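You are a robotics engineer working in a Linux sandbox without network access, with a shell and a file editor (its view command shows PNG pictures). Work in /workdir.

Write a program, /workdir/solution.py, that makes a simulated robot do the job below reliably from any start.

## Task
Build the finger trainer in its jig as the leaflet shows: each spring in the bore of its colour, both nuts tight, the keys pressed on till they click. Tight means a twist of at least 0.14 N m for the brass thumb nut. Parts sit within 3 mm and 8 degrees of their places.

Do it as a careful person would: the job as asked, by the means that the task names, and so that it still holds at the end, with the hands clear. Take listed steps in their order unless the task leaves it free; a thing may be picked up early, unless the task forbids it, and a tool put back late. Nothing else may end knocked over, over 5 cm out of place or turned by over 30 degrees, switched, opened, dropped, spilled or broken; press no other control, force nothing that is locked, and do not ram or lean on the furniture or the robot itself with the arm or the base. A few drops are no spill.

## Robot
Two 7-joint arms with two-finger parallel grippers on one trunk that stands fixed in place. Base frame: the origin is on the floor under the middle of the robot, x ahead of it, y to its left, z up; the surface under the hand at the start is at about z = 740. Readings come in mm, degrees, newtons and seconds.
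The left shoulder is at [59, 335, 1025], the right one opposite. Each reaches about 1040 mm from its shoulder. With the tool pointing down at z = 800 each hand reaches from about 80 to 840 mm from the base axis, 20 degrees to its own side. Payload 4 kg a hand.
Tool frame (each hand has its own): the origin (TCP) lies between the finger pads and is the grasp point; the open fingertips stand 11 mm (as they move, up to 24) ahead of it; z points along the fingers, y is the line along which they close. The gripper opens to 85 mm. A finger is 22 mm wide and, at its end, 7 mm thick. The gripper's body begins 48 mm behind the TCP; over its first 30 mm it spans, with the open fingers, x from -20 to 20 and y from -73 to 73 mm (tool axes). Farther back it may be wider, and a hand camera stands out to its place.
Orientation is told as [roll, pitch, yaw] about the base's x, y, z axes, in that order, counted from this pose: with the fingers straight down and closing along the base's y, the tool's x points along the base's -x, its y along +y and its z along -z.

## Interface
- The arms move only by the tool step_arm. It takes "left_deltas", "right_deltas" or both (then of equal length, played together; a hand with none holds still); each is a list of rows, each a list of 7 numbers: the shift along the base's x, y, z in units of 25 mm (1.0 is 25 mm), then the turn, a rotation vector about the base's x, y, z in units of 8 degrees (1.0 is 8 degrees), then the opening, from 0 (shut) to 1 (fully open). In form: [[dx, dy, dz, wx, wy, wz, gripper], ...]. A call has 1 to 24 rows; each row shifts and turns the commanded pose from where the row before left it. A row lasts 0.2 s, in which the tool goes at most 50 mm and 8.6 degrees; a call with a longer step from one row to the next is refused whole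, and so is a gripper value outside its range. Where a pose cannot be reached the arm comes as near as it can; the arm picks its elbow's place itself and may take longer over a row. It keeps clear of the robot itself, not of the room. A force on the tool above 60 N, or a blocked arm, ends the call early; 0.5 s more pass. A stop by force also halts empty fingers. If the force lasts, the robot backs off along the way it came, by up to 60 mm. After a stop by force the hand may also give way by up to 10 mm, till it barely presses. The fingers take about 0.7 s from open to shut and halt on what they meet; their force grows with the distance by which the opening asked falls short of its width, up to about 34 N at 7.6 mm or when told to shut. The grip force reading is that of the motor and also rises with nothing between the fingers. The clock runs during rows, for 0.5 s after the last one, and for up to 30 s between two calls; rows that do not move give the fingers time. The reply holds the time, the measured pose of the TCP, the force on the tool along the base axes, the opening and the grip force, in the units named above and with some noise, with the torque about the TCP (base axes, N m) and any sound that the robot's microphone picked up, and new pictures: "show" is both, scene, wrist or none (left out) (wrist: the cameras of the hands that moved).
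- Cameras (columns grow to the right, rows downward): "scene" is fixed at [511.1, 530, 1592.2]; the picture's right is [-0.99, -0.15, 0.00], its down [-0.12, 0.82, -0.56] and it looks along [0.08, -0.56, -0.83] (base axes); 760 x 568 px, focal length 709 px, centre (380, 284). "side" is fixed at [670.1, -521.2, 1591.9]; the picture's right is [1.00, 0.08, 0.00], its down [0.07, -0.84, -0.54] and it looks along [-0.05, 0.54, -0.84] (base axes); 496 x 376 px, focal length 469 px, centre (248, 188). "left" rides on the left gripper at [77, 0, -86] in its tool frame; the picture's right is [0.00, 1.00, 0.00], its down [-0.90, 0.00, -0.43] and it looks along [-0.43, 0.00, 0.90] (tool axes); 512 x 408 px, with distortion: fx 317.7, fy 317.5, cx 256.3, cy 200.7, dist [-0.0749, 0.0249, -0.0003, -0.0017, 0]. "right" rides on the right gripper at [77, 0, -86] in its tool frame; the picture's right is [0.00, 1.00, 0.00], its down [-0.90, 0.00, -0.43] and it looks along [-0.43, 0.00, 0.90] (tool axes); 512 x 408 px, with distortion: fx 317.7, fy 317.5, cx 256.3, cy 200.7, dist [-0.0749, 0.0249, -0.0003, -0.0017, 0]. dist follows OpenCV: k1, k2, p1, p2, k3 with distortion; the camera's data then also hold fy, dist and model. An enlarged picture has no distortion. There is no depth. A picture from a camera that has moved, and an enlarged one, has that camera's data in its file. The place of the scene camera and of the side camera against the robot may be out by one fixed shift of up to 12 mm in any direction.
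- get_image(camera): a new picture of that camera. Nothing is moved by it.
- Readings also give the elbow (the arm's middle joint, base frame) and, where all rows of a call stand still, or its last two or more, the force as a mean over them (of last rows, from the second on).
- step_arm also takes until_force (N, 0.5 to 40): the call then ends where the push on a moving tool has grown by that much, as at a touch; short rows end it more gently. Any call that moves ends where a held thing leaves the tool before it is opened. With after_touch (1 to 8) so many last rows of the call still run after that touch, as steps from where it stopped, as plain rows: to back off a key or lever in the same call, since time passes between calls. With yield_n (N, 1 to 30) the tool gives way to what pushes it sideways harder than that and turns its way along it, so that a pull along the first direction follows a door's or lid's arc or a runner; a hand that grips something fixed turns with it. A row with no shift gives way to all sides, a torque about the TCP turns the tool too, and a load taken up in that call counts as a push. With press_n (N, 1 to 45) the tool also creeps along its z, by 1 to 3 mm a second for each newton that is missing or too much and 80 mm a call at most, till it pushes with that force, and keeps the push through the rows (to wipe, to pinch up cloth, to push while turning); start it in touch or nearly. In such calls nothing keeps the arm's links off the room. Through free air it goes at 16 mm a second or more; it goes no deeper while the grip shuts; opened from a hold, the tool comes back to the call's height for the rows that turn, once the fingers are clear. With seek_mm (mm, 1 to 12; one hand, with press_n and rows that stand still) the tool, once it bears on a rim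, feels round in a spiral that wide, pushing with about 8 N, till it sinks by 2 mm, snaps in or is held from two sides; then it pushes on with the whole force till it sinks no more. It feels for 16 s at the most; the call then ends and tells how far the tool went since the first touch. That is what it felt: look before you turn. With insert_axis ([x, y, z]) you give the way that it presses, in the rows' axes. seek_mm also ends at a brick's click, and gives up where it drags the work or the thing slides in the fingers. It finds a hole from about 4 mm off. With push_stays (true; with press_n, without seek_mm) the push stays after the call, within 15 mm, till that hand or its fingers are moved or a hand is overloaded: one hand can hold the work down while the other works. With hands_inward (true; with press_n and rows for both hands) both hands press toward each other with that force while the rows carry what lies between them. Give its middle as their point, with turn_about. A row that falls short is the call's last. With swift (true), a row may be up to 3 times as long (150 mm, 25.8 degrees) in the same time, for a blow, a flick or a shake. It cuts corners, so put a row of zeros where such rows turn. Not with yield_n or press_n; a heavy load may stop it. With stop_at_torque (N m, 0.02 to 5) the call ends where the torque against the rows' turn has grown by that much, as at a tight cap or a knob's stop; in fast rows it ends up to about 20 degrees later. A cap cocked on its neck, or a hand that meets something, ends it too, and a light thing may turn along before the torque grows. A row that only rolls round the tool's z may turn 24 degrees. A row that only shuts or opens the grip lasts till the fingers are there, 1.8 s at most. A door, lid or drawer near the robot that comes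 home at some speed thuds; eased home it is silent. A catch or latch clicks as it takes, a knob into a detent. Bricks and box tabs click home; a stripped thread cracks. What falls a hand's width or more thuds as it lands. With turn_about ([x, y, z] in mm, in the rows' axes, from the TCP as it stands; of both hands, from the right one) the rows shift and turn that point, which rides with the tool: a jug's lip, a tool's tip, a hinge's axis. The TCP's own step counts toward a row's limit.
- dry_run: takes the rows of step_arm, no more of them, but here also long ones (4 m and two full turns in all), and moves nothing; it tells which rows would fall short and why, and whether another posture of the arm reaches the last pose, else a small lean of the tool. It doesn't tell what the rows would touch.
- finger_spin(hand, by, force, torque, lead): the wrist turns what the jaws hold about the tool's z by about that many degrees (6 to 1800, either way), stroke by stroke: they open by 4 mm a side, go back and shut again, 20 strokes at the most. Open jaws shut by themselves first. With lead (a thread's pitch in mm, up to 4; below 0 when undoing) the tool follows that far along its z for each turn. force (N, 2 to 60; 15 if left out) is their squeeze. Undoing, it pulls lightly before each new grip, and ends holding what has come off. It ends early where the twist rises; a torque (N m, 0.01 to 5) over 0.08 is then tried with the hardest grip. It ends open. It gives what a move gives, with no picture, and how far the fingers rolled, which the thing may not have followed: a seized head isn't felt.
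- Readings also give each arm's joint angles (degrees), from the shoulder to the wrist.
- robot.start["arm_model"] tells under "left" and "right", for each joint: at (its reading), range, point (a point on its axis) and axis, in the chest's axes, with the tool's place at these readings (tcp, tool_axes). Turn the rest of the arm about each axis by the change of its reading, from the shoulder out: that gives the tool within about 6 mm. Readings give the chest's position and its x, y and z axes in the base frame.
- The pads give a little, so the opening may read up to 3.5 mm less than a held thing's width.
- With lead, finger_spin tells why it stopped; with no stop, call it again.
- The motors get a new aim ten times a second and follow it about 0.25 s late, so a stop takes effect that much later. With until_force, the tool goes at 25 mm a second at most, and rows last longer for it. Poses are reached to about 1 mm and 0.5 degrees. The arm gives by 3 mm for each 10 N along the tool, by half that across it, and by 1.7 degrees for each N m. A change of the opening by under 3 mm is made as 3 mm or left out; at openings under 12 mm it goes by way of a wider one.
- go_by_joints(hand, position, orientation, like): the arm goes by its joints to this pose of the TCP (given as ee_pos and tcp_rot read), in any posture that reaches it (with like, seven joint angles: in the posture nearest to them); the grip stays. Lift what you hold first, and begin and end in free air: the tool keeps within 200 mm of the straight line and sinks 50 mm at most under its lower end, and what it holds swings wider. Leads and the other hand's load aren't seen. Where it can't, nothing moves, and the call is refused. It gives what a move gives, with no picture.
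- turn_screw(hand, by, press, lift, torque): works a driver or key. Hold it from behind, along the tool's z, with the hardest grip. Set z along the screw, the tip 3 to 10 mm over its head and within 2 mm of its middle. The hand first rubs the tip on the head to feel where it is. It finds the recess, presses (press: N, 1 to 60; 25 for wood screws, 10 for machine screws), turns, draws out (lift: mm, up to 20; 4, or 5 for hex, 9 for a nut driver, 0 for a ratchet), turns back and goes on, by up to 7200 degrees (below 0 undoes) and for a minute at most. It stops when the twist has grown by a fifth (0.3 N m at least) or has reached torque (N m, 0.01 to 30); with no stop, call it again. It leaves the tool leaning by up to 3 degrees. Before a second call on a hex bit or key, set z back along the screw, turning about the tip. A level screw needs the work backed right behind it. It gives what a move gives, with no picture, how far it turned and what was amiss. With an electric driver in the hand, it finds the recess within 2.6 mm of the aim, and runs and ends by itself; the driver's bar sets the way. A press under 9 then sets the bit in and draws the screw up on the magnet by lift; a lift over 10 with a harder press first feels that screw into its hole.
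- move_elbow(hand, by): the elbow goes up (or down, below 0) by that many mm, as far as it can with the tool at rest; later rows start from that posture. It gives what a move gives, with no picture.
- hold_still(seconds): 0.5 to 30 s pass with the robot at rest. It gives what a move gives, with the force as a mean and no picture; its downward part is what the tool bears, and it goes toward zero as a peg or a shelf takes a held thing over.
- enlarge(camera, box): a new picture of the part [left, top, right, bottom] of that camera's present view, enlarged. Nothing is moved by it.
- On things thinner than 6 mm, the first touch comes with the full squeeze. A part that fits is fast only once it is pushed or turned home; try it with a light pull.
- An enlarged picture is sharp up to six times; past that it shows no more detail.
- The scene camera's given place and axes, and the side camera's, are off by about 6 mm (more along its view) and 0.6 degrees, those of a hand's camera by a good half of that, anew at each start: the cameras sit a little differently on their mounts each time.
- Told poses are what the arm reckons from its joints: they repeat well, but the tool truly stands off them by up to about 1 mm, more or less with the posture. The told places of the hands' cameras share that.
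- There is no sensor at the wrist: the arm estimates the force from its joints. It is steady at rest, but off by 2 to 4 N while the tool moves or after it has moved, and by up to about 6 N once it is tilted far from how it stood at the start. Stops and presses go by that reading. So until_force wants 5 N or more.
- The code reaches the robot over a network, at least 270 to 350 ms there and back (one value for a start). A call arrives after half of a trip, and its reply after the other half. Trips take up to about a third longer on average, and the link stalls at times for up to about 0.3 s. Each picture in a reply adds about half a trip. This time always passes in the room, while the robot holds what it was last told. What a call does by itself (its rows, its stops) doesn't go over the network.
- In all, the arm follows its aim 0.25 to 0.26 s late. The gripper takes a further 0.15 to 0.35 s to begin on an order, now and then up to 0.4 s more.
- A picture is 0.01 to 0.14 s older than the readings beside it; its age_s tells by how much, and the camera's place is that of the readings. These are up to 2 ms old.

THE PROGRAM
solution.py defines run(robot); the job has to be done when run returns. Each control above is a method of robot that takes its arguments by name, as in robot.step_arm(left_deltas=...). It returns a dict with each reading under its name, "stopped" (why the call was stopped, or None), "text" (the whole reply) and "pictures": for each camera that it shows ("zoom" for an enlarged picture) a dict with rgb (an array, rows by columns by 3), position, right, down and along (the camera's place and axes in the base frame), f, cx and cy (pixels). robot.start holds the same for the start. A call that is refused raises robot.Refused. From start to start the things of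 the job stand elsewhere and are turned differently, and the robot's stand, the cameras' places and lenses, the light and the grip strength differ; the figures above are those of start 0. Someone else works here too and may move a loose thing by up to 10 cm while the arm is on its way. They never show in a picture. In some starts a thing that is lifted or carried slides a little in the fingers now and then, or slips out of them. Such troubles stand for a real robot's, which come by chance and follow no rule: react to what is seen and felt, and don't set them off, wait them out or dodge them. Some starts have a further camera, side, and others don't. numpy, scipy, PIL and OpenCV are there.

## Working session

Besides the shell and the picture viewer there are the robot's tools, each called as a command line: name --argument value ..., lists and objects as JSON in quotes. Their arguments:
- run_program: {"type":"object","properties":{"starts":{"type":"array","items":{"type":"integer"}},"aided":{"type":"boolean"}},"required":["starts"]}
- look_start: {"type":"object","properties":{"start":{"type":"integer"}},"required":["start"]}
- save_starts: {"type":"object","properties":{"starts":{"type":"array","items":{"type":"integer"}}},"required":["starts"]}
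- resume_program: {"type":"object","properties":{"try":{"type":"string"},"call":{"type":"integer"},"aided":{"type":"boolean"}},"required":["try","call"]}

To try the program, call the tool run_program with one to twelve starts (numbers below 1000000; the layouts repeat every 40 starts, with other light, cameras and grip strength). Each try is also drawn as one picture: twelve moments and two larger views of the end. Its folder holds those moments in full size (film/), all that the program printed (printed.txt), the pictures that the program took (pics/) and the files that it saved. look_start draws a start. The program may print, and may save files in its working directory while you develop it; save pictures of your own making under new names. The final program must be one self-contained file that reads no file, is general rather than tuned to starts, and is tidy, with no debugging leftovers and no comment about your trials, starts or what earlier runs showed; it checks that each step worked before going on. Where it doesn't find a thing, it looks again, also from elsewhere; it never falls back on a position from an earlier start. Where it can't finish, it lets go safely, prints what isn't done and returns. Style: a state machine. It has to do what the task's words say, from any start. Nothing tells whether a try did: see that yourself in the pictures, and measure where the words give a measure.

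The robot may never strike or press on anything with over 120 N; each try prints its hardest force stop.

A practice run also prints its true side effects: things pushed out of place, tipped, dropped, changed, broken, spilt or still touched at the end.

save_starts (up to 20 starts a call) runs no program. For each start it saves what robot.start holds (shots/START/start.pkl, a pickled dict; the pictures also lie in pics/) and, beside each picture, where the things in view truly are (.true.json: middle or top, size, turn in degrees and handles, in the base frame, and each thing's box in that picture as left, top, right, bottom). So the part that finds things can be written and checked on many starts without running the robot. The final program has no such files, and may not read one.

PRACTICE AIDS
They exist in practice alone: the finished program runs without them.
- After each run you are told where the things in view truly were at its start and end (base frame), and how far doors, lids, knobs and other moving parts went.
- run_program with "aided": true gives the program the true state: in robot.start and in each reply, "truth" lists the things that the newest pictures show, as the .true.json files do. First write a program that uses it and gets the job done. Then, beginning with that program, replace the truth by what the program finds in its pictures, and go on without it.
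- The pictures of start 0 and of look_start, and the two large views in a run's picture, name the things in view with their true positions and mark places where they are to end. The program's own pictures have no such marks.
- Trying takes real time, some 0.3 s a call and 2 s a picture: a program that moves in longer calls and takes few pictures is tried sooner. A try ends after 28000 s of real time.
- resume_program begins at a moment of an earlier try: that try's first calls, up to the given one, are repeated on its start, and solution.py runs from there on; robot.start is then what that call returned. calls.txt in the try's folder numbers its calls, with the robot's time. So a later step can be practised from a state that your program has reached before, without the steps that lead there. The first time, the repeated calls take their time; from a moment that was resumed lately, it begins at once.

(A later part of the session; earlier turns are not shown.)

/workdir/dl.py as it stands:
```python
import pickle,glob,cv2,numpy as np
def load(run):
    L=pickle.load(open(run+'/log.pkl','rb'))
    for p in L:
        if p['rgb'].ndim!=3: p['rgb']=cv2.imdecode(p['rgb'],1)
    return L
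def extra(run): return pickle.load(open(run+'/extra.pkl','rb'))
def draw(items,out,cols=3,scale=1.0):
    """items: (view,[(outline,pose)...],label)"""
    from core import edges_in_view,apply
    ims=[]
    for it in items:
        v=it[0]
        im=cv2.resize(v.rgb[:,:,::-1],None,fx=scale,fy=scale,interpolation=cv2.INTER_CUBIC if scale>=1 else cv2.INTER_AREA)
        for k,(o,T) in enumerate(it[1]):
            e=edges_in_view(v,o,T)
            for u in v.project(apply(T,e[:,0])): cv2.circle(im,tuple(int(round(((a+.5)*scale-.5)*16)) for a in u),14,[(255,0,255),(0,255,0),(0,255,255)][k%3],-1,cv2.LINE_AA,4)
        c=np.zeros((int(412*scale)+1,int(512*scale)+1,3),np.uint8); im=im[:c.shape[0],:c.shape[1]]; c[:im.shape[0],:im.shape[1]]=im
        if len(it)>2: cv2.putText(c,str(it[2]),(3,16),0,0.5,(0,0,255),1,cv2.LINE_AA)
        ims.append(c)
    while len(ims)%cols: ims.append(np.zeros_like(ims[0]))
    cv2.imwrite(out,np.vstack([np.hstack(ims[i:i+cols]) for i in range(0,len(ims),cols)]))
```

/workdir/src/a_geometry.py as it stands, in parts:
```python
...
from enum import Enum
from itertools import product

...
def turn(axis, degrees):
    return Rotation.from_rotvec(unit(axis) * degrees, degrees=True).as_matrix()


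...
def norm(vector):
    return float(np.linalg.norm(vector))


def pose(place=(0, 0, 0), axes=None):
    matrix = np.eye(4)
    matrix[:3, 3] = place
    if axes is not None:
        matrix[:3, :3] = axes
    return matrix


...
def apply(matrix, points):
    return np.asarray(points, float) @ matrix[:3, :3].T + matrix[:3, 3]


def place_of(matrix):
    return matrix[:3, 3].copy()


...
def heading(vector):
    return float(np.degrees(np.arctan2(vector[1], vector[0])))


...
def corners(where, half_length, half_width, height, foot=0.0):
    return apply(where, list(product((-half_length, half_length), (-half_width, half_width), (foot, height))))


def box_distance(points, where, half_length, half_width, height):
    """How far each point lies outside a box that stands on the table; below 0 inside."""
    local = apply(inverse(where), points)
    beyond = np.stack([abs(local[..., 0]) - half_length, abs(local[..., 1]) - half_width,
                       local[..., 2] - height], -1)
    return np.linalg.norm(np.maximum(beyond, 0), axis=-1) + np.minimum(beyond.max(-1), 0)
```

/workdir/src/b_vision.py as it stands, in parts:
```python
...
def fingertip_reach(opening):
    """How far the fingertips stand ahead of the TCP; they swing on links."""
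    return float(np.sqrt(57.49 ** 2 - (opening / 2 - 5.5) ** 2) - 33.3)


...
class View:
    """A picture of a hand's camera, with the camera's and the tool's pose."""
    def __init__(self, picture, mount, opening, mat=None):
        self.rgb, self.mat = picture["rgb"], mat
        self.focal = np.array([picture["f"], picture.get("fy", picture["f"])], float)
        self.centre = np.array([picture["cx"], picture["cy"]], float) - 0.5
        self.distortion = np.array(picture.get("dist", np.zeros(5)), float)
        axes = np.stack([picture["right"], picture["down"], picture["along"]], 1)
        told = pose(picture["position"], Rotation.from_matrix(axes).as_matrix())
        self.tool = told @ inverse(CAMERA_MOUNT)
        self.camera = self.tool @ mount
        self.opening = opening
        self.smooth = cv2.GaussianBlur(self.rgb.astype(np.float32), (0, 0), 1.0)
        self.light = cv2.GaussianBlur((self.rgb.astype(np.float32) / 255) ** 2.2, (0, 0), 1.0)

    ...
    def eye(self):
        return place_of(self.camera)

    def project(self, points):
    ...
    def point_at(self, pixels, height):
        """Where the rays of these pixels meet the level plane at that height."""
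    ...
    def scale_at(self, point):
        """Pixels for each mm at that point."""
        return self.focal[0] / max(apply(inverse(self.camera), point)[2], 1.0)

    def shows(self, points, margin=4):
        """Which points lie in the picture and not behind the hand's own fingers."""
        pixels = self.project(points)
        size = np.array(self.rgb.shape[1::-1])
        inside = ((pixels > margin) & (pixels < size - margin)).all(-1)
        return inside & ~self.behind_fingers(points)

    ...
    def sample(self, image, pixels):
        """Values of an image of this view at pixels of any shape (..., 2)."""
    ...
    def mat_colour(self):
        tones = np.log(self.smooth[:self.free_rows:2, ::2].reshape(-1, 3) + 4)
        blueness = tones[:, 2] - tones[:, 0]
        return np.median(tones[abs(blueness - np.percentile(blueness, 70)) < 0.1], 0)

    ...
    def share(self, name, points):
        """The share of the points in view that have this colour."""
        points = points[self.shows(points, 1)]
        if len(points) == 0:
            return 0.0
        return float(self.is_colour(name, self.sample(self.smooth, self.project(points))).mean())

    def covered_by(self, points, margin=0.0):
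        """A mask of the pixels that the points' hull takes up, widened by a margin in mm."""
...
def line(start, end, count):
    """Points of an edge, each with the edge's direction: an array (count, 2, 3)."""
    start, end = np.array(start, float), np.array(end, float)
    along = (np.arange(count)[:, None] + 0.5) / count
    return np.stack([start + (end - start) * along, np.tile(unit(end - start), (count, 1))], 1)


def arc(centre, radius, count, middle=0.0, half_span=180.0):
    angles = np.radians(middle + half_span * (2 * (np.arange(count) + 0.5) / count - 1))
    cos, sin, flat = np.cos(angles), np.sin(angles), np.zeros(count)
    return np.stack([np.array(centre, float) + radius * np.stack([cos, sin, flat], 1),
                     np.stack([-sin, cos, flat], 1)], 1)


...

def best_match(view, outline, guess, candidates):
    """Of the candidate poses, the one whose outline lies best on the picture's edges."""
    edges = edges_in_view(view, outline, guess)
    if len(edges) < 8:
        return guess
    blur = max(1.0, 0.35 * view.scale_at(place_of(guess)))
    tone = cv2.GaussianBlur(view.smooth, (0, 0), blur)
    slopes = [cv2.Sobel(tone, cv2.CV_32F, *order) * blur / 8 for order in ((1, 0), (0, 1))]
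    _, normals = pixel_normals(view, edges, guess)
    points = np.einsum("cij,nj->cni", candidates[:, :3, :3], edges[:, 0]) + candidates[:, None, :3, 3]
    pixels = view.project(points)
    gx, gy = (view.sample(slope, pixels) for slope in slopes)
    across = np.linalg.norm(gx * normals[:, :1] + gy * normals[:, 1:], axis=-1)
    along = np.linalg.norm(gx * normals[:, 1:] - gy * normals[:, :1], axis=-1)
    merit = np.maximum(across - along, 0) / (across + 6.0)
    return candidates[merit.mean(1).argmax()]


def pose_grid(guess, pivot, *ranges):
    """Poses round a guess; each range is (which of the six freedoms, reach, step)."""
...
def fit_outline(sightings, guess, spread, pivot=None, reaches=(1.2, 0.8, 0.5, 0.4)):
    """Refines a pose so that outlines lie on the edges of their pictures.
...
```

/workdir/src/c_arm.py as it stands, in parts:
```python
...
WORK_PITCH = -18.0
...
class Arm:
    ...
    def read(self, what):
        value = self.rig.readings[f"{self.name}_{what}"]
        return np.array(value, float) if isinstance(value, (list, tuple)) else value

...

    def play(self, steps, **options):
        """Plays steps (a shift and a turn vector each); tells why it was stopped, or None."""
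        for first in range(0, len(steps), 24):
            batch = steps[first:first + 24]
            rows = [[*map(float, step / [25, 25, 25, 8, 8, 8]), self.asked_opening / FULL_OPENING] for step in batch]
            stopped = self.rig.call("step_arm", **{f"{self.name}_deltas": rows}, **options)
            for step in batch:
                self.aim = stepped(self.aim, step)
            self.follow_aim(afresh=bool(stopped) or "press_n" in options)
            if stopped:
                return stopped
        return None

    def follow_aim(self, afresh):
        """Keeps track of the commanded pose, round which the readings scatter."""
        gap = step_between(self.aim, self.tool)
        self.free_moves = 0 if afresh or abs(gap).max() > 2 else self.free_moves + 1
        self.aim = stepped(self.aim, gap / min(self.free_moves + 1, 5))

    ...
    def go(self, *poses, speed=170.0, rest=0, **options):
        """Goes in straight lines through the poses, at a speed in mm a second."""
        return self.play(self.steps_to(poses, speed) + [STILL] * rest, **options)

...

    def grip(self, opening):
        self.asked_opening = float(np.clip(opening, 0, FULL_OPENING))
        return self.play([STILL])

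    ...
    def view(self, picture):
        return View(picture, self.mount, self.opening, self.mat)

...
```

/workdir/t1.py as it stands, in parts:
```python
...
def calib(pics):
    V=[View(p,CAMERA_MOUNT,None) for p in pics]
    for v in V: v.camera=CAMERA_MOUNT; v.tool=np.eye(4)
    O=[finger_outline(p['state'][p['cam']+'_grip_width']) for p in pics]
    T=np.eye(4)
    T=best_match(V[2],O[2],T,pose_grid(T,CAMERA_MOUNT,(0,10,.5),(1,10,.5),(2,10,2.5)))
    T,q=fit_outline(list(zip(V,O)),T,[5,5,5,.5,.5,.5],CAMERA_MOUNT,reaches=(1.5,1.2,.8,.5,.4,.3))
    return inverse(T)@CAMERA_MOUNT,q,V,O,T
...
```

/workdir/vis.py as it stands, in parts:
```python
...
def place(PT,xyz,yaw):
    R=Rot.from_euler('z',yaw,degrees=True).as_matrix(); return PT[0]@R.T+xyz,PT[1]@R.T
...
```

View /workdir/view/a.png

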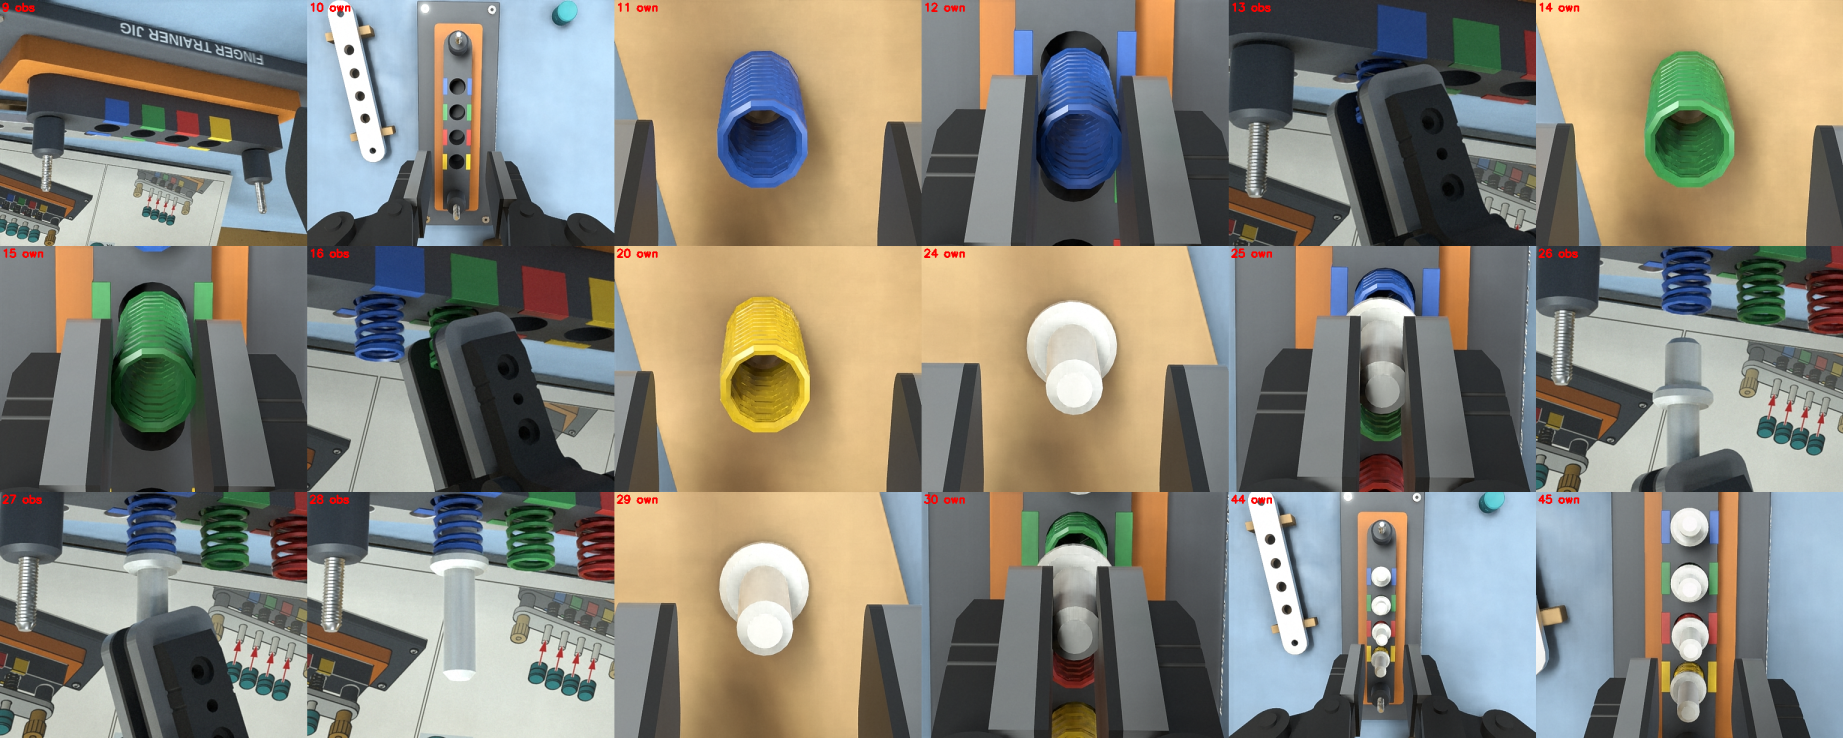

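```bash
cd /workdir && python3 - <<'EOF'
import re
p='src/b_vision.py'; s=open(p).read()
s=s.replace('''        self.opening = opening
        self.smooth''','''        self.opening, self.hidden = opening, None
        self.smooth''')
s=s.replace('''        """Which points lie in the picture and not behind the hand's own fingers."""
        pixels = self.project(points)
        size = np.array(self.rgb.shape[1::-1])
        inside = ((pixels > margin) & (pixels < size - margin)).all(-1)
''','''        """Which points lie in the picture, and not behind the fingers or what they hold."""
        pixels = self.project(points)
        size = np.array(self.rgb.shape[1::-1])
        inside = ((pixels > margin) & (pixels < size - margin)).all(-1)
        if self.hidden is not None and inside.any():
            inside &= self.sample(self.hidden.astype(np.float32), pixels) < 0.5
''')
s=s.replace('''def best_match(view, outline, guess, candidates):''','''def best_match(view, outline, guess, candidates, slack=0.35):''')
s=s.replace('''blur = max(1.0, 0.35 * view.scale_at''','''blur = max(1.0, slack * view.scale_at''')
open(p,'w').write(s)

p='src/c_arm.py'; s=open(p).read()
s=s.replace('''    def play(self, steps, **options):
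        """Plays steps (a shift and a turn vector each); tells why it was stopped, or None."""
''','''    def play(self, steps, loaded=False, **options):
        """Plays steps (a shift and a turn vector each); tells why it was stopped, or None.

        loaded says that the tool bears on something, and so stays behind its aim.
        """
''')
s=s.replace('''            self.follow_aim(afresh=bool(stopped) or "press_n" in options)
''','''            if stopped or not loaded:
                self.follow_aim(afresh=bool(stopped) or "press_n" in options)
''')
s=s.replace('''    def grip(self, opening):''','''    def miss(self, goal):
        """How far the fingertips are from where a pose would have them."""
        tip = Z * fingertip_reach(self.opening)
        return apply(self.tool, tip) - apply(goal, tip)

    def settle(self, goal, speed=70.0, within=0.35):
        """Goes to a pose, and corrects till the fingertips are close to it in the level."""
        stopped = self.go(goal, speed=speed, rest=1)
        for _ in range(3):
            miss = self.miss(goal)
            if stopped or norm(miss[:2]) < within:
                break
            stopped = self.play([np.r_[-0.7 * miss, 0, 0, 0]])
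        return stopped

    def grip(self, opening):''')
open(p,'w').write(s)
EOF
cat > src/d_shapes.py <<'EOF'


# ----------------------------------------------------------------------------
# The parts' shapes.  Each has its origin in the middle of its foot and z up;
# the x of the long ones points to the round end.  The jig's origin is on the
# floor of its pocket.  An outline gives the edges that show from a place.
# ----------------------------------------------------------------------------

JIG_FLOOR, JIG_DEPTH = 10.0, 14.0
JIG_BASE, JIG_BLOCK = (115.0, 40.0, 0.0), (90.0, 22.0, JIG_DEPTH)
FRAME_HEIGHT, POST_TOP, STUD_TOP, STUD_X = 34.0, 53.0, 70.0, 66.0
BORES = {"yellow": -33.0, "red": -11.0, "green": 11.0, "blue": 33.0}
PLATE_THICKNESS = 6.0
TRAY_HEIGHT = 16.0
TRAINER = (78.0, 12.0, 88.0)


def rim(eye, radius, z, count, far=False, half_span=75.0, x=0.0):
    """The stretch of a level circle that faces the eye, or lies away from it."""
    return arc((x, 0, z), radius, count, heading(eye - x * X) + 180 * far, half_span)


def flanks(eye, radius, low, high, count, x=0.0):
    """The two lines at which an upright cylinder ends as seen from the eye."""
    distance = norm((eye - x * X)[:2])
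    if distance < 1.5 * radius:
        return []
    spots = [x * X + turn(Z, heading(eye - x * X) + side * np.degrees(np.arccos(radius / distance))) @ X * radius
             for side in (1, -1)]
    return [line(spot + low * Z, spot + high * Z, count) for spot in spots]


def jig_outline(eye):
    z = JIG_DEPTH
    edges = [line((-78.65, -10, z), (-78.65, 10, z), 8), arc((STUD_X, 0, z), 12.65, 12, 0, 85)]
    for side in (1, -1):
        edges += [line((-84, side * 22, z), (84, side * 22, z), 20),
                  line((side * 90, -16, z), (side * 90, 16, z), 10),
                  line((-75, side * 12.65, z), (64, side * 12.65, z), 20)]
    return edges


def label_outline(x):
    """The coloured strips on either side of a bore."""
    z, edges = FRAME_HEIGHT + 0.2, []
    for side in (1, -1):
        edges.append(line((x - 6, side * 8.5, z), (x + 6, side * 8.5, z), 4))
        edges += [line((x + end, side * 9, z), (x + end, side * 12, z), 1) for end in (7, -7)]
    return edges


def bore_outline(eye, x=0.0):
    return [arc((x, 0, FRAME_HEIGHT), 6.92, 16), *label_outline(x)]


def post_outline(eye, x):
    return [*flanks(eye, 2.45, POST_TOP + 8, STUD_TOP - 2, 4, x), rim(eye, 8.0, POST_TOP - 1.5, 8, far=True, x=x)]


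def frame_top_outline(eye, bore=bore_outline):
    z, far = FRAME_HEIGHT, -12 * np.sign(eye[1])
    edges = [line((-78, -11, z), (-78, 11, z), 6)]
    for x in BORES.values():
        edges += bore(eye, x)
    for side in (1, -1):
        edges += [line((side * 42, far, z), (side * 58, far, z), 5), *post_outline(eye, side * STUD_X)]
    return edges


def frame_outline(eye):
    edges, near, z = frame_top_outline(eye), 12.2 * np.sign(eye[1]), FRAME_HEIGHT
    if abs(eye[1]) > 30:
        edges.append(line((-70, near, 0), (60, near, 0), 20))
        for x in BORES.values():
            edges += [line((x - 6, near, z - 12), (x + 6, near, z - 12), 4)]
            edges += [line((x + end, near, z - 11), (x + end, near, z - 1), 3) for end in (7, -7)]
    return edges


def filled_frame_outline(eye):
    """The frame with springs and plungers in it, which hide the bores and the far strips."""
    near = np.sign(eye[1])
    edges = frame_top_outline(eye, lambda eye, x: [edge for edge in label_outline(x) if edge[0, 0, 1] * near > 0])
    for x in BORES.values():
        edges += [line((x + end, near * 12.2, FRAME_HEIGHT - 11), (x + end, near * 12.2, FRAME_HEIGHT - 1), 2)
                  for end in (7, -7) if abs(eye[1]) > 30]
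    return edges + [arc((side * STUD_X, 0, STUD_TOP - 0.5), 2.2, 8) for side in (1, -1)]


def plate_edge_outline(eye):
    edges = []
    for side in (1, -1):
        z = 0 if side * eye[1] > 14 else PLATE_THICKNESS
        edges += [line((-62, side * 12, z), (62, side * 12, z), 24),
                  arc((side * STUD_X, 0, PLATE_THICKNESS), 12.0, 12, 90 - side * 90, 70)]
    return edges


def plate_outline(eye):
    holes = [arc((x, 0, PLATE_THICKNESS), 4.78, 14) for x in BORES.values()]
    holes += [arc((side * STUD_X, 0, PLATE_THICKNESS), 3.15, 10) for side in (1, -1)]
    return holes + plate_edge_outline(eye)


def stud_outline(eye):
    """A stud as it stands out of the plate; the origin is that of the frame, under the stud."""
    plate_top = POST_TOP + PLATE_THICKNESS
    return [rim(eye, 2.45, STUD_TOP - 0.8, 10, far=True, half_span=90),
            *flanks(eye, 2.45, plate_top + 2, STUD_TOP - 1, 5), rim(eye, 3.15, plate_top, 8)]


def spring_top_outline(eye):
    return [rim(eye, 6.35, 39.2, 16, far=True, half_span=100), arc((0, 0, 39.2), 4.85, 16)]


def spring_outline(eye):
    return [*spring_top_outline(eye), rim(eye, 6.35, 0.8, 14), *flanks(eye, 6.2, 3, 37, 8)]


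def plunger_top_outline(eye):
    return [rim(eye, 4.0, 40.5, 12, far=True, half_span=90), *flanks(eye, 4.0, 24, 39, 6)]


def plunger_outline(eye):
    return [*plunger_top_outline(eye), rim(eye, 7.45, 12.5, 18, half_span=95)]


def nut_top_outline(eye):
    return [arc((0, 0, 24), 9.0, 24), arc((0, 0, 24), 2.8, 14)]


def nut_outline(eye):
    return [*nut_top_outline(eye), rim(eye, 7.0, 0.3, 8, half_span=50)]


def key_outline(eye):
    return [rim(eye, 9.5, 13.0, 18, far=True, half_span=85), rim(eye, 9.5, 0.4, 18, half_span=80),
            *flanks(eye, 9.5, 1, 12, 4)]
EOF
cat > src/e_parts.py <<'EOF'


# ----------------------------------------------------------------------------
# The kinds of part, and the leaflet's steps
# ----------------------------------------------------------------------------

@dataclass(frozen=True, eq=False)
class Kind:
    """How a thing is known in a picture."""
    name: str
    colour: str
    size: tuple                 # half length, half width, height
    areas: tuple                # least and most mm² of its colour
    outline: Callable
    marks: dict                 # points on it that show a colour
    foot_in_tray: float = 0.0   # above the table

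    @property
    def long(self):
        return self.size[0] > self.size[1]

    def box(self, where):
        return corners(where, *self.size)


@dataclass(frozen=True, eq=False)
class Grip:
    """How a part is held."""
    waist: tuple        # the point that comes between the pads
    lowest: float       # the height of the pads' lowest corner over its foot
    width: float        # as the jaws read it
    squeeze: float      # the opening asked for
    opening: float      # on the way to it
    alike: tuple        # turns about its upright that leave it the same
    attitudes: tuple    # of the tool against the part, the best first


@dataclass(frozen=True, eq=False)
class Seat:
    """Where a part goes; heights are those of its foot over the frame's foot."""
    entry: float            # where it first meets what it goes on
    height: float           # where it comes to rest when it is put on
    base: Callable          # the outline of what it goes on
    base_height: float      # of that outline's origin
    base_size: tuple
    standoff: tuple         # from where both show: away from the camera, toward the robot
    fitted: Callable        # its own outline once it is on


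@dataclass(frozen=True, eq=False)
class Step:
    text: str
    kind: Kind
    grip: Grip
    seat: Seat
    x: float = 0.0
    tighten: bool = False


def spots(xs, ys, z):
    return np.array(list(product(xs, ys, [z])), float)


def ring(radius, z):
    return arc((0, 0, z), radius, 12)[:, 0]


JIG = Kind("jig", "orange", JIG_BLOCK, (2000, 8000), jig_outline,
           {"orange": np.r_[spots((-84, 84), (0,), JIG_DEPTH), spots((75.5, 77), (-11, 11), JIG_DEPTH)]})
FRAME = Kind("frame", "black", (78, 12, STUD_TOP), (1500, 11000), frame_outline,
             {colour: spots((x - 4, x, x + 4), (-10.3, 10.3), FRAME_HEIGHT) for colour, x in BORES.items()})
SPRINGS = {colour: Kind(f"{colour} spring", colour, (6.5, 6.5, 40), (50, 800), spring_outline,
                        {colour: ring(5.6, 39.5)}, TRAY_HEIGHT) for colour in BORES}
PLUNGER = Kind("plunger", "white", (7.5, 7.5, 42), (70, 600), plunger_outline,
               {"white": np.r_[ring(1.5, 42), ring(6, 14)]}, TRAY_HEIGHT - 12)
PLATE = Kind("plate", "white", (78, 12, PLATE_THICKNESS), (1200, 5000), plate_outline,
             {"white": spots((-48, -22, 0, 22, 48), (-8, 8), PLATE_THICKNESS)})
NUT = Kind("nut", "brass", (9, 9, 24), (100, 750), nut_outline, {"brass": ring(6, 24)})
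KEY = Kind("key", "teal", (9.5, 9.5, 14), (150, 700), key_outline, {"teal": ring(5, 14)})
KINDS = (JIG, FRAME, *SPRINGS.values(), PLUNGER, PLATE, NUT, KEY)

ROUND = tuple(range(0, 360, 15))
LEANING = tuple((0, pitch, 0) for pitch in (WORK_PITCH, -24, -30))
FRAME_GRIP = Grip((-STUD_X, 0, 46), 35.6, 16.0, 0, 30, (0,),
                  tuple((side + yaw, pitch, 0) for yaw in (0, 15, -15) for pitch in (-22, -30) for side in (90, -90)))
SPRING_GRIP = Grip((0, 0, 33), 26.8, 12.7, 9, 28, ROUND, LEANING)
PLUNGER_GRIP = Grip((0, 0, 34), 25.5, 7.6, 0, 24, ROUND, LEANING)
PLATE_GRIP = Grip((0, 0, 3), -4.0, 24.5, 0, 40, (0, 180),
                  tuple((0, pitch, side * roll) for roll in (0, 5, 9, 12, 15, 18, 21)
                        for pitch in (WORK_PITCH, -28) for side in (1, -1)))
NUT_GRIP = Grip((0, 0, 17), 8.5, 18.2, 0, 32, ROUND, LEANING)
KEY_GRIP = Grip((0, 0, 7), 1.6, 18.8, 0, 32, ROUND, LEANING)

SPRING_HEIGHT, PLUNGER_HEIGHT, NUT_HEIGHT, KEY_HEIGHT = 8.0, 36.0, POST_TOP + PLATE_THICKNESS, 70.5
FRAME_SEAT = Seat(JIG_DEPTH, 0, jig_outline, 0, JIG_BLOCK, (40, 0), frame_top_outline)
SPRING_SEAT = Seat(FRAME_HEIGHT, SPRING_HEIGHT, bore_outline, 0, (9, 12, FRAME_HEIGHT), (8, 0), spring_top_outline)
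PLUNGER_SEAT = Seat(48, PLUNGER_HEIGHT, spring_top_outline, SPRING_HEIGHT, (7, 7, 40), (8, 0), plunger_outline)
PLATE_SEAT = Seat(78, POST_TOP, filled_frame_outline, 0, (78, 12, STUD_TOP), (50, 50), plate_edge_outline)
NUT_SEAT = Seat(STUD_TOP, 64.3, stud_outline, 0, (6, 6, STUD_TOP), (8, 0), nut_top_outline)
KEY_SEAT = Seat(78, 75.5, plunger_top_outline, PLUNGER_HEIGHT, (6, 6, 42), (8, 0), key_outline)

STEPS = (
    Step("put the frame in the jig", FRAME, FRAME_GRIP, FRAME_SEAT),
    *(Step(f"put in the {colour} spring", SPRINGS[colour], SPRING_GRIP, SPRING_SEAT, BORES[colour])
      for colour in reversed(BORES)),
    *(Step(f"put a plunger on the {colour} spring", PLUNGER, PLUNGER_GRIP, PLUNGER_SEAT, BORES[colour])
      for colour in reversed(BORES)),
    Step("put on the guide plate", PLATE, PLATE_GRIP, PLATE_SEAT),
    Step("put on the nut at the square end", NUT, NUT_GRIP, NUT_SEAT, -STUD_X),
    Step("put on the nut at the round end", NUT, NUT_GRIP, NUT_SEAT, STUD_X),
    Step("tighten the nut at the square end", NUT, NUT_GRIP, NUT_SEAT, -STUD_X, tighten=True),
    Step("tighten the nut at the round end", NUT, NUT_GRIP, NUT_SEAT, STUD_X, tighten=True),
    *(Step(f"press on the key over the {colour} spring", KEY, KEY_GRIP, KEY_SEAT, x) for colour, x in BORES.items()),
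)


# ----------------------------------------------------------------------------
# Finding things
# ----------------------------------------------------------------------------

TOLD_TABLE_HEIGHT = 740.0
PLATE_REST_HEIGHT = 12.0


@dataclass(eq=False)
class Lead:
    """A patch of colour that may be a part."""
    kind: Kind
    where: np.ndarray
    likely: bool


def grown(mask, pixels):
    kernel = cv2.getStructuringElement(cv2.MORPH_ELLIPSE, (2 * pixels + 1,) * 2)
    return cv2.dilate(mask.astype(np.uint8), kernel) > 0


def patches(mask):
    mask = grown(~grown(~mask, 1), 3)
    count, labels, stats, _ = cv2.connectedComponentsWithStats((~grown(~mask, 2)).astype(np.uint8))
    return [labels == label for label in range(1, count) if 25 < stats[label, cv2.CC_STAT_AREA] < 30000]


def marks_shown(view, kind, where):
    return float(np.mean([view.share(colour, apply(where, points)) for colour, points in kind.marks.items()]))


def locate(view, outline, guess, reach, turn_reach=0.0, rise=0.3):
    """Finds an upright thing within reach of a guess; gives its pose and how well it fits."""
    step = max(0.4, reach / 12)
    ranges = [(0, reach, step), (1, reach, step)] + [(5, turn_reach, 0.75 * step)] * (turn_reach > 0)
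    found = best_match(view, outline, guess, pose_grid(guess, guess, *ranges), 0.85 * step)
    return fit_outline([(view, outline)], found, [2, 2, rise, 0, 0, min(turn_reach, 2)])


def identify(view, kind, guess, reach):
    """The pose of the part near a guess, or None if its shape or its colours aren't there."""
    best, best_merit = None, 0.0
    for flip in (0, 180) if kind in (JIG, FRAME) else (0,):
        where, quality = locate(view, kind.outline, guess @ pose(axes=turn(Z, flip)), reach,
                                kind.long * reach / 2, 3.0 if kind is JIG else 0.3)
        shown = marks_shown(view, kind, where)
        if quality > 0.55 and shown > 0.5 and quality + shown > best_merit:
            best, best_merit = where, quality + shown
    return best


class Table:
    """What has been seen on the table."""

    def __init__(self):
        self.height = TOLD_TABLE_HEIGHT
        self.jig = None
        self.leads, self.false_leads = [], []

    def set_jig(self, where):
        self.jig, self.height = where, where[2, 3] - JIG_FLOOR
        self.leads = []

    def note(self, view):
        """Replaces the leads in a whole picture by those that it shows now."""
        usable = np.zeros(view.rgb.shape[:2], bool)
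        usable[:view.free_rows] = True
        inner = (~grown(~np.pad(usable, 1), 12))[1:-1, 1:-1].astype(np.float32)
        self.leads = [lead for lead in self.leads
                      if view.sample(inner, view.project(place_of(lead.where)[None]))[0] < 0.5]
        wood, bare = view.mask("wood"), view.mask("mat")
        for kind in KINDS[:1] if self.jig is None else KINDS[1:]:
            searched = usable & ~self.jig_in(view, whole=kind.long)
            for patch in patches(view.mask(kind.colour) & searched):
                around = grown(patch, 9) & ~grown(patch, 4) & searched
                if around.any():
                    self.add_lead(view, kind, patch, wood[around].mean(), bare[around].mean())

    def jig_in(self, view, whole):
        """The pixels that the trainer takes up, or the whole jig with it."""
        if self.jig is None:
            return np.zeros(view.rgb.shape[:2], bool)
        covered = view.covered_by(corners(self.jig, *TRAINER), 1.5)
        return covered | view.covered_by(corners(self.jig, *JIG_BASE, -JIG_FLOOR), 3) if whole else covered

    def add_lead(self, view, kind, patch, on_wood, on_mat):
        foot = self.height + {JIG: JIG_FLOOR, PLATE: PLATE_REST_HEIGHT * (on_wood > 0.005)}.get(
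            kind, kind.foot_in_tray * (on_wood > 0.4))
        seen_at = foot + (FRAME_HEIGHT if kind is FRAME else kind.size[2]) / 2
        points = view.point_at(np.argwhere(patch)[:, ::-1], seen_at)
        area = len(points) / view.scale_at(points.mean(0)) ** 2
        spreads, directions = np.linalg.eigh(np.cov(points[:, :2].T))
        width, length = np.sqrt(12 * spreads)
        if not kind.areas[0] < area < kind.areas[1] or length > 2.6 * kind.size[0] + kind.size[2]:
            return
        if kind.long and not 1.2 * kind.size[1] < width < 2.8 * kind.size[1] + kind.size[2] / 2:
            return
        where = pose([*points.mean(0)[:2], foot], turn(Z, heading(directions[:, 1]) * kind.long))
        if not any(near(lead, kind, where, 12) for lead in self.false_leads):
            self.leads = [lead for lead in self.leads if not near(lead, kind, where, 12 + kind.size[0] / 2)]
            self.leads.append(Lead(kind, where, kind is JIG or on_wood + on_mat > 0.55))

    def nearest_lead(self, kind, place, unlikely_too):
        leads = [lead for lead in self.leads if lead.kind is kind and (lead.likely or unlikely_too)]
        return min(leads, key=lambda lead: norm(place_of(lead.where) - place), default=None)

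    def rule_out(self, lead):
        self.false_leads.append(lead)
        self.leads = [other for other in self.leads if other is not lead]

    def clear(self, kind, where):
        """Forgets the leads at the place from which a part has been taken."""
        self.leads = [lead for lead in self.leads if box_distance(place_of(lead.where), where, *kind.size) > 8]


def near(lead, kind, where, distance):
    return lead.kind is kind and norm((place_of(lead.where) - place_of(where))[:2]) < distance
EOF
sed -i 's/^from itertools import product/from itertools import product\nfrom typing import Callable/' src/a_geometry.py
cat > t3.py <<'EOF'
from core import *
import dl,glob,t1,time,sys
items=[]
for run in sorted(glob.glob('runs/00[67]_*')):
    L=dl.load(run); T=dl.extra(run)['truth']
    for h in('left','right'):
        m=t1.calib([p for p in L if p['tag']=='fing' and p['cam']==h])[0]
        for p in L:
            if p['tag']!='survey' or p['cam']!=h: continue
            v=View(p,m,85); v.mat=v.mat_colour()
            tb=Table(); t0=time.time(); tb.note(v); js=[(place_of(l.where)[:2].round(),round(heading(l.where[:3,0]))) for l in tb.leads]
            tb.set_jig(pose([700,0,750],turn(Z,-90))); tb.note(v)
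            s=f"{run[9:]} {h[0]} {time.time()-t0:.2f}s jig{js} "
            found=set()
            for l in tb.leads:
                c=[(norm(np.array(t['centre'][:2])-place_of(l.where)[:2]),i) for i,t in enumerate(T) if l.kind.name in t['name']]
                d,i=min(c)
                if d<30:
                    found.add(i); t=T[i]; dz=l.where[2,3]-t['foot_top_z'][0]
                    if d>3.5 or abs(dz)>1 or not l.likely or l.kind.long: s+=f" {l.kind.name}:{d:.0f},dz{dz:.0f}{'' if l.likely else '?'}"+(f",a{(heading(l.where[:3,0])-t['yaw']+90)%180-90:.0f}" if l.kind.long else '')
                elif l.likely: s+=f" FALSE {l.kind.name}{place_of(l.where)[:2].round()}"
                else: s+=' f'
            for i,t in enumerate(T):
                u=v.project(np.array(t['centre']))
                if i not in found and 10<u[0]<500 and 10<u[1]<v.free_rows-10: s+=f" MISSED {t['name']}"
            print(s,len(found))
EOF
cat src/[a-e]_*.py > core.py && python3 t3.py
```

```text
start1 l 0.10s jig[(array([700.,  -4.]), 90)]  f FALSE plunger[729. 110.] FALSE plunger[736. 225.] FALSE nut[713. 235.] 9
start1 l 0.13s jig[]  frame:20,dz0,a-3 f f f f f f FALSE plunger[723. 156.] f FALSE nut[710. 230.] 8
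start1 r 0.08s jig[(array([700.,  -1.]), 90)]  FALSE yellow spring[ 534. -238.] 4
start1 r 0.10s jig[]  FALSE yellow spring[ 535. -237.] FALSE plate[ 930. -135.] plate:2,dz0,a-0 6
start2 l 0.11s jig[(array([699.,  -4.]), 90)]  FALSE frame[609. 262.] FALSE plunger[617.  92.] FALSE plunger[638. 148.] f FALSE plunger[728. 111.] FALSE nut[618. 149.] 8
start2 l 0.15s jig[]  frame:15,dz0,a-5 f f f f f f f FALSE nut[614. 144.] 9
start2 r 0.08s jig[(array([702.,  -2.]), 89)]  FALSE yellow spring[ 571. -192.] FALSE yellow spring[ 730. -306.] FALSE plunger[ 731. -315.] nut:5,dz0 6
start2 r 0.09s jig[]  FALSE yellow spring[ 571. -191.] plate:5,dz0,a-0 6
start22 l 0.13s jig[(array([699.,  -5.]), 90)]  FALSE frame[615. 254.] frame:11,dz0,a5 f f f f f f FALSE nut[645. 139.] f 9
start22 l 0.14s jig[]  frame:4,dz0,a0 f f f f f f f plunger:28,dz0 FALSE plunger[665. 149.] plunger:29,dz0 FALSE plate[930. 143.] FALSE nut[641. 134.] f 9
start22 r 0.08s jig[(array([700.,  -0.]), 90)]  FALSE yellow spring[ 634. -335.] FALSE yellow spring[ 707. -352.] nut:4,dz0 nut:4,dz0 4
start22 r 0.08s jig[]  FALSE plate[804. -77.] 4
start26 l 0.11s jig[(array([699.,  -2.]), 91)]  FALSE frame[739. 335.] red spring:4,dz0 f FALSE plunger[727. 110.] FALSE nut[720. 272.] 9
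start26 l 0.12s jig[]  frame:4,dz0,a1 f f f f f FALSE plunger[348.  57.] f f f FALSE nut[717. 267.] 5
start26 r 0.09s jig[(array([701.,   1.]), 90)]  FALSE yellow spring[ 685. -332.] FALSE yellow spring[ 731. -337.] FALSE plunger[ 688. -336.] nut:4,dz0 nut:4,dz0 6
start26 r 0.09s jig[]  plate:1,dz0,a-0 5
start3 l 0.12s jig[(array([701.,  -3.]), 90)]  f FALSE plunger[729. 109.] f FALSE nut[678. 297.] 8
start3 l 0.14s jig[]  frame:22,dz0,a-5 f f f f f f f f plunger:22,dz-4 f FALSE nut[674. 292.] 6
start3 r 0.08s jig[(array([700.,  -1.]), 90)]  FALSE yellow spring[ 591. -317.] 5
start3 r 0.09s jig[]  FALSE yellow spring[ 767. -228.] FALSE plate[770. -86.] MISSED silver guide plate 5
start30 l 0.11s jig[(array([699.,  -2.]), 91)]  FALSE yellow spring[751. 194.] FALSE red spring[753. 172.] f FALSE plunger[727. 109.] FALSE nut[652. 221.] FALSE nut[755. 194.] 8
start30 l 0.13s jig[]  frame:6,dz0,a1 f f f f f f f FALSE plate[923. 101.] f FALSE nut[648. 216.] MISSED blue spring 6
start30 r 0.09s jig[(array([701.,  -2.]), 90)]  FALSE yellow spring[ 590. -194.] FALSE plunger[ 613. -282.] 5
start30 r 0.11s jig[]  FALSE yellow spring[ 590. -194.] FALSE yellow spring[ 613. -280.] plate:2,dz0,a1 7
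start33 l 0.12s jig[(array([700.,  -2.]), 90)]  FALSE frame[615. 265.] frame:7,dz0,a-1 f f f FALSE blue spring[738. 163.] f FALSE plunger[729. 111.] FALSE nut[586. 169.] f 9
start33 l 0.17s jig[]  frame:4,dz0,a1 f f f f f f FALSE plunger[833.  39.] FALSE plunger[349.  52.] FALSE plunger[574. 100.] f f FALSE plunger[349. 280.] FALSE nut[581. 164.] 9
start33 r 0.08s jig[(array([702.,  -0.]), 90)]  FALSE yellow spring[ 699. -293.] FALSE yellow spring[ 728. -354.] nut:4,dz0 nut:4,dz0 5
start33 r 0.09s jig[]  f FALSE plunger[ 700. -293.] FALSE plate[830. -74.] 5
start4 l 0.11s jig[(array([699.,  -3.]), 90)]  yellow spring:13,dz0 red spring:10,dz0 blue spring:11,dz0 f f 7
start4 l 0.10s jig[(array([699.,   1.]), 91)]  red spring:15,dz0 f f key:5,dz0 6
start4 r 0.08s jig[(array([701.,   1.]), 90)]  FALSE yellow spring[ 645. -337.] FALSE yellow spring[ 715. -311.] FALSE plunger[ 649. -341.] FALSE plunger[ 716. -320.] nut:4,dz0 5
start4 r 0.09s jig[]  plate:4,dz0,a-1 key:4,dz0 5
```

```bash
cd /workdir && cat > t4.py <<'EOF'
from core import *
import dl,glob,t1,time,sys
ims=[]
for spec in sys.argv[1:]:
    st,h,k,col=spec.split(':'); run=glob.glob(f'runs/00[67]_start{st}')[0]; h={'l':'left','r':'right'}[h]
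    L=dl.load(run); m=t1.calib([p for p in L if p['tag']=='fing' and p['cam']==h])[0]
    p=[p for p in L if p['tag']=='survey' and p['cam']==h][int(k)]
    v=View(p,m,85); v.mat=v.mat_colour()
    tb=Table(); tb.set_jig(pose([700,0,750],turn(Z,-90)))
    im=v.rgb[:,:,::-1].copy(); M=v.mask(col); M[v.free_rows:]=0
    J=tb.jig_in(v,True)
    im=cv2.resize(im,None,fx=1.2,fy=1.2); 
    for q in patches(M&~J):
        cs,_=cv2.findContours(cv2.resize(q.astype(np.uint8),im.shape[1::-1]),cv2.RETR_LIST,cv2.CHAIN_APPROX_NONE); cv2.drawContours(im,cs,-1,(255,0,255),1)
    cs,_=cv2.findContours(cv2.resize(J.astype(np.uint8),im.shape[1::-1]),cv2.RETR_LIST,cv2.CHAIN_APPROX_NONE); cv2.drawContours(im,cs,-1,(0,255,0),1)
    cv2.putText(im,spec,(3,16),0,.6,(0,0,255),2); ims.append(im[:320])
while len(ims)%3: ims.append(0*ims[0])
cv2.imwrite('view/a.png',np.vstack([np.hstack(ims[i:i+3]) for i in range(0,len(ims),3)]))
EOF
python3 t4.py 1:l:1:black 1:l:0:black 2:l:0:black 3:l:1:black 30:l:0:black 4:l:0:black 3:r:1:white 22:r:1:white 22:l:1:white 30:l:1:blue 4:l:0:red 4:l:1:black
```

```text
(no output)
```

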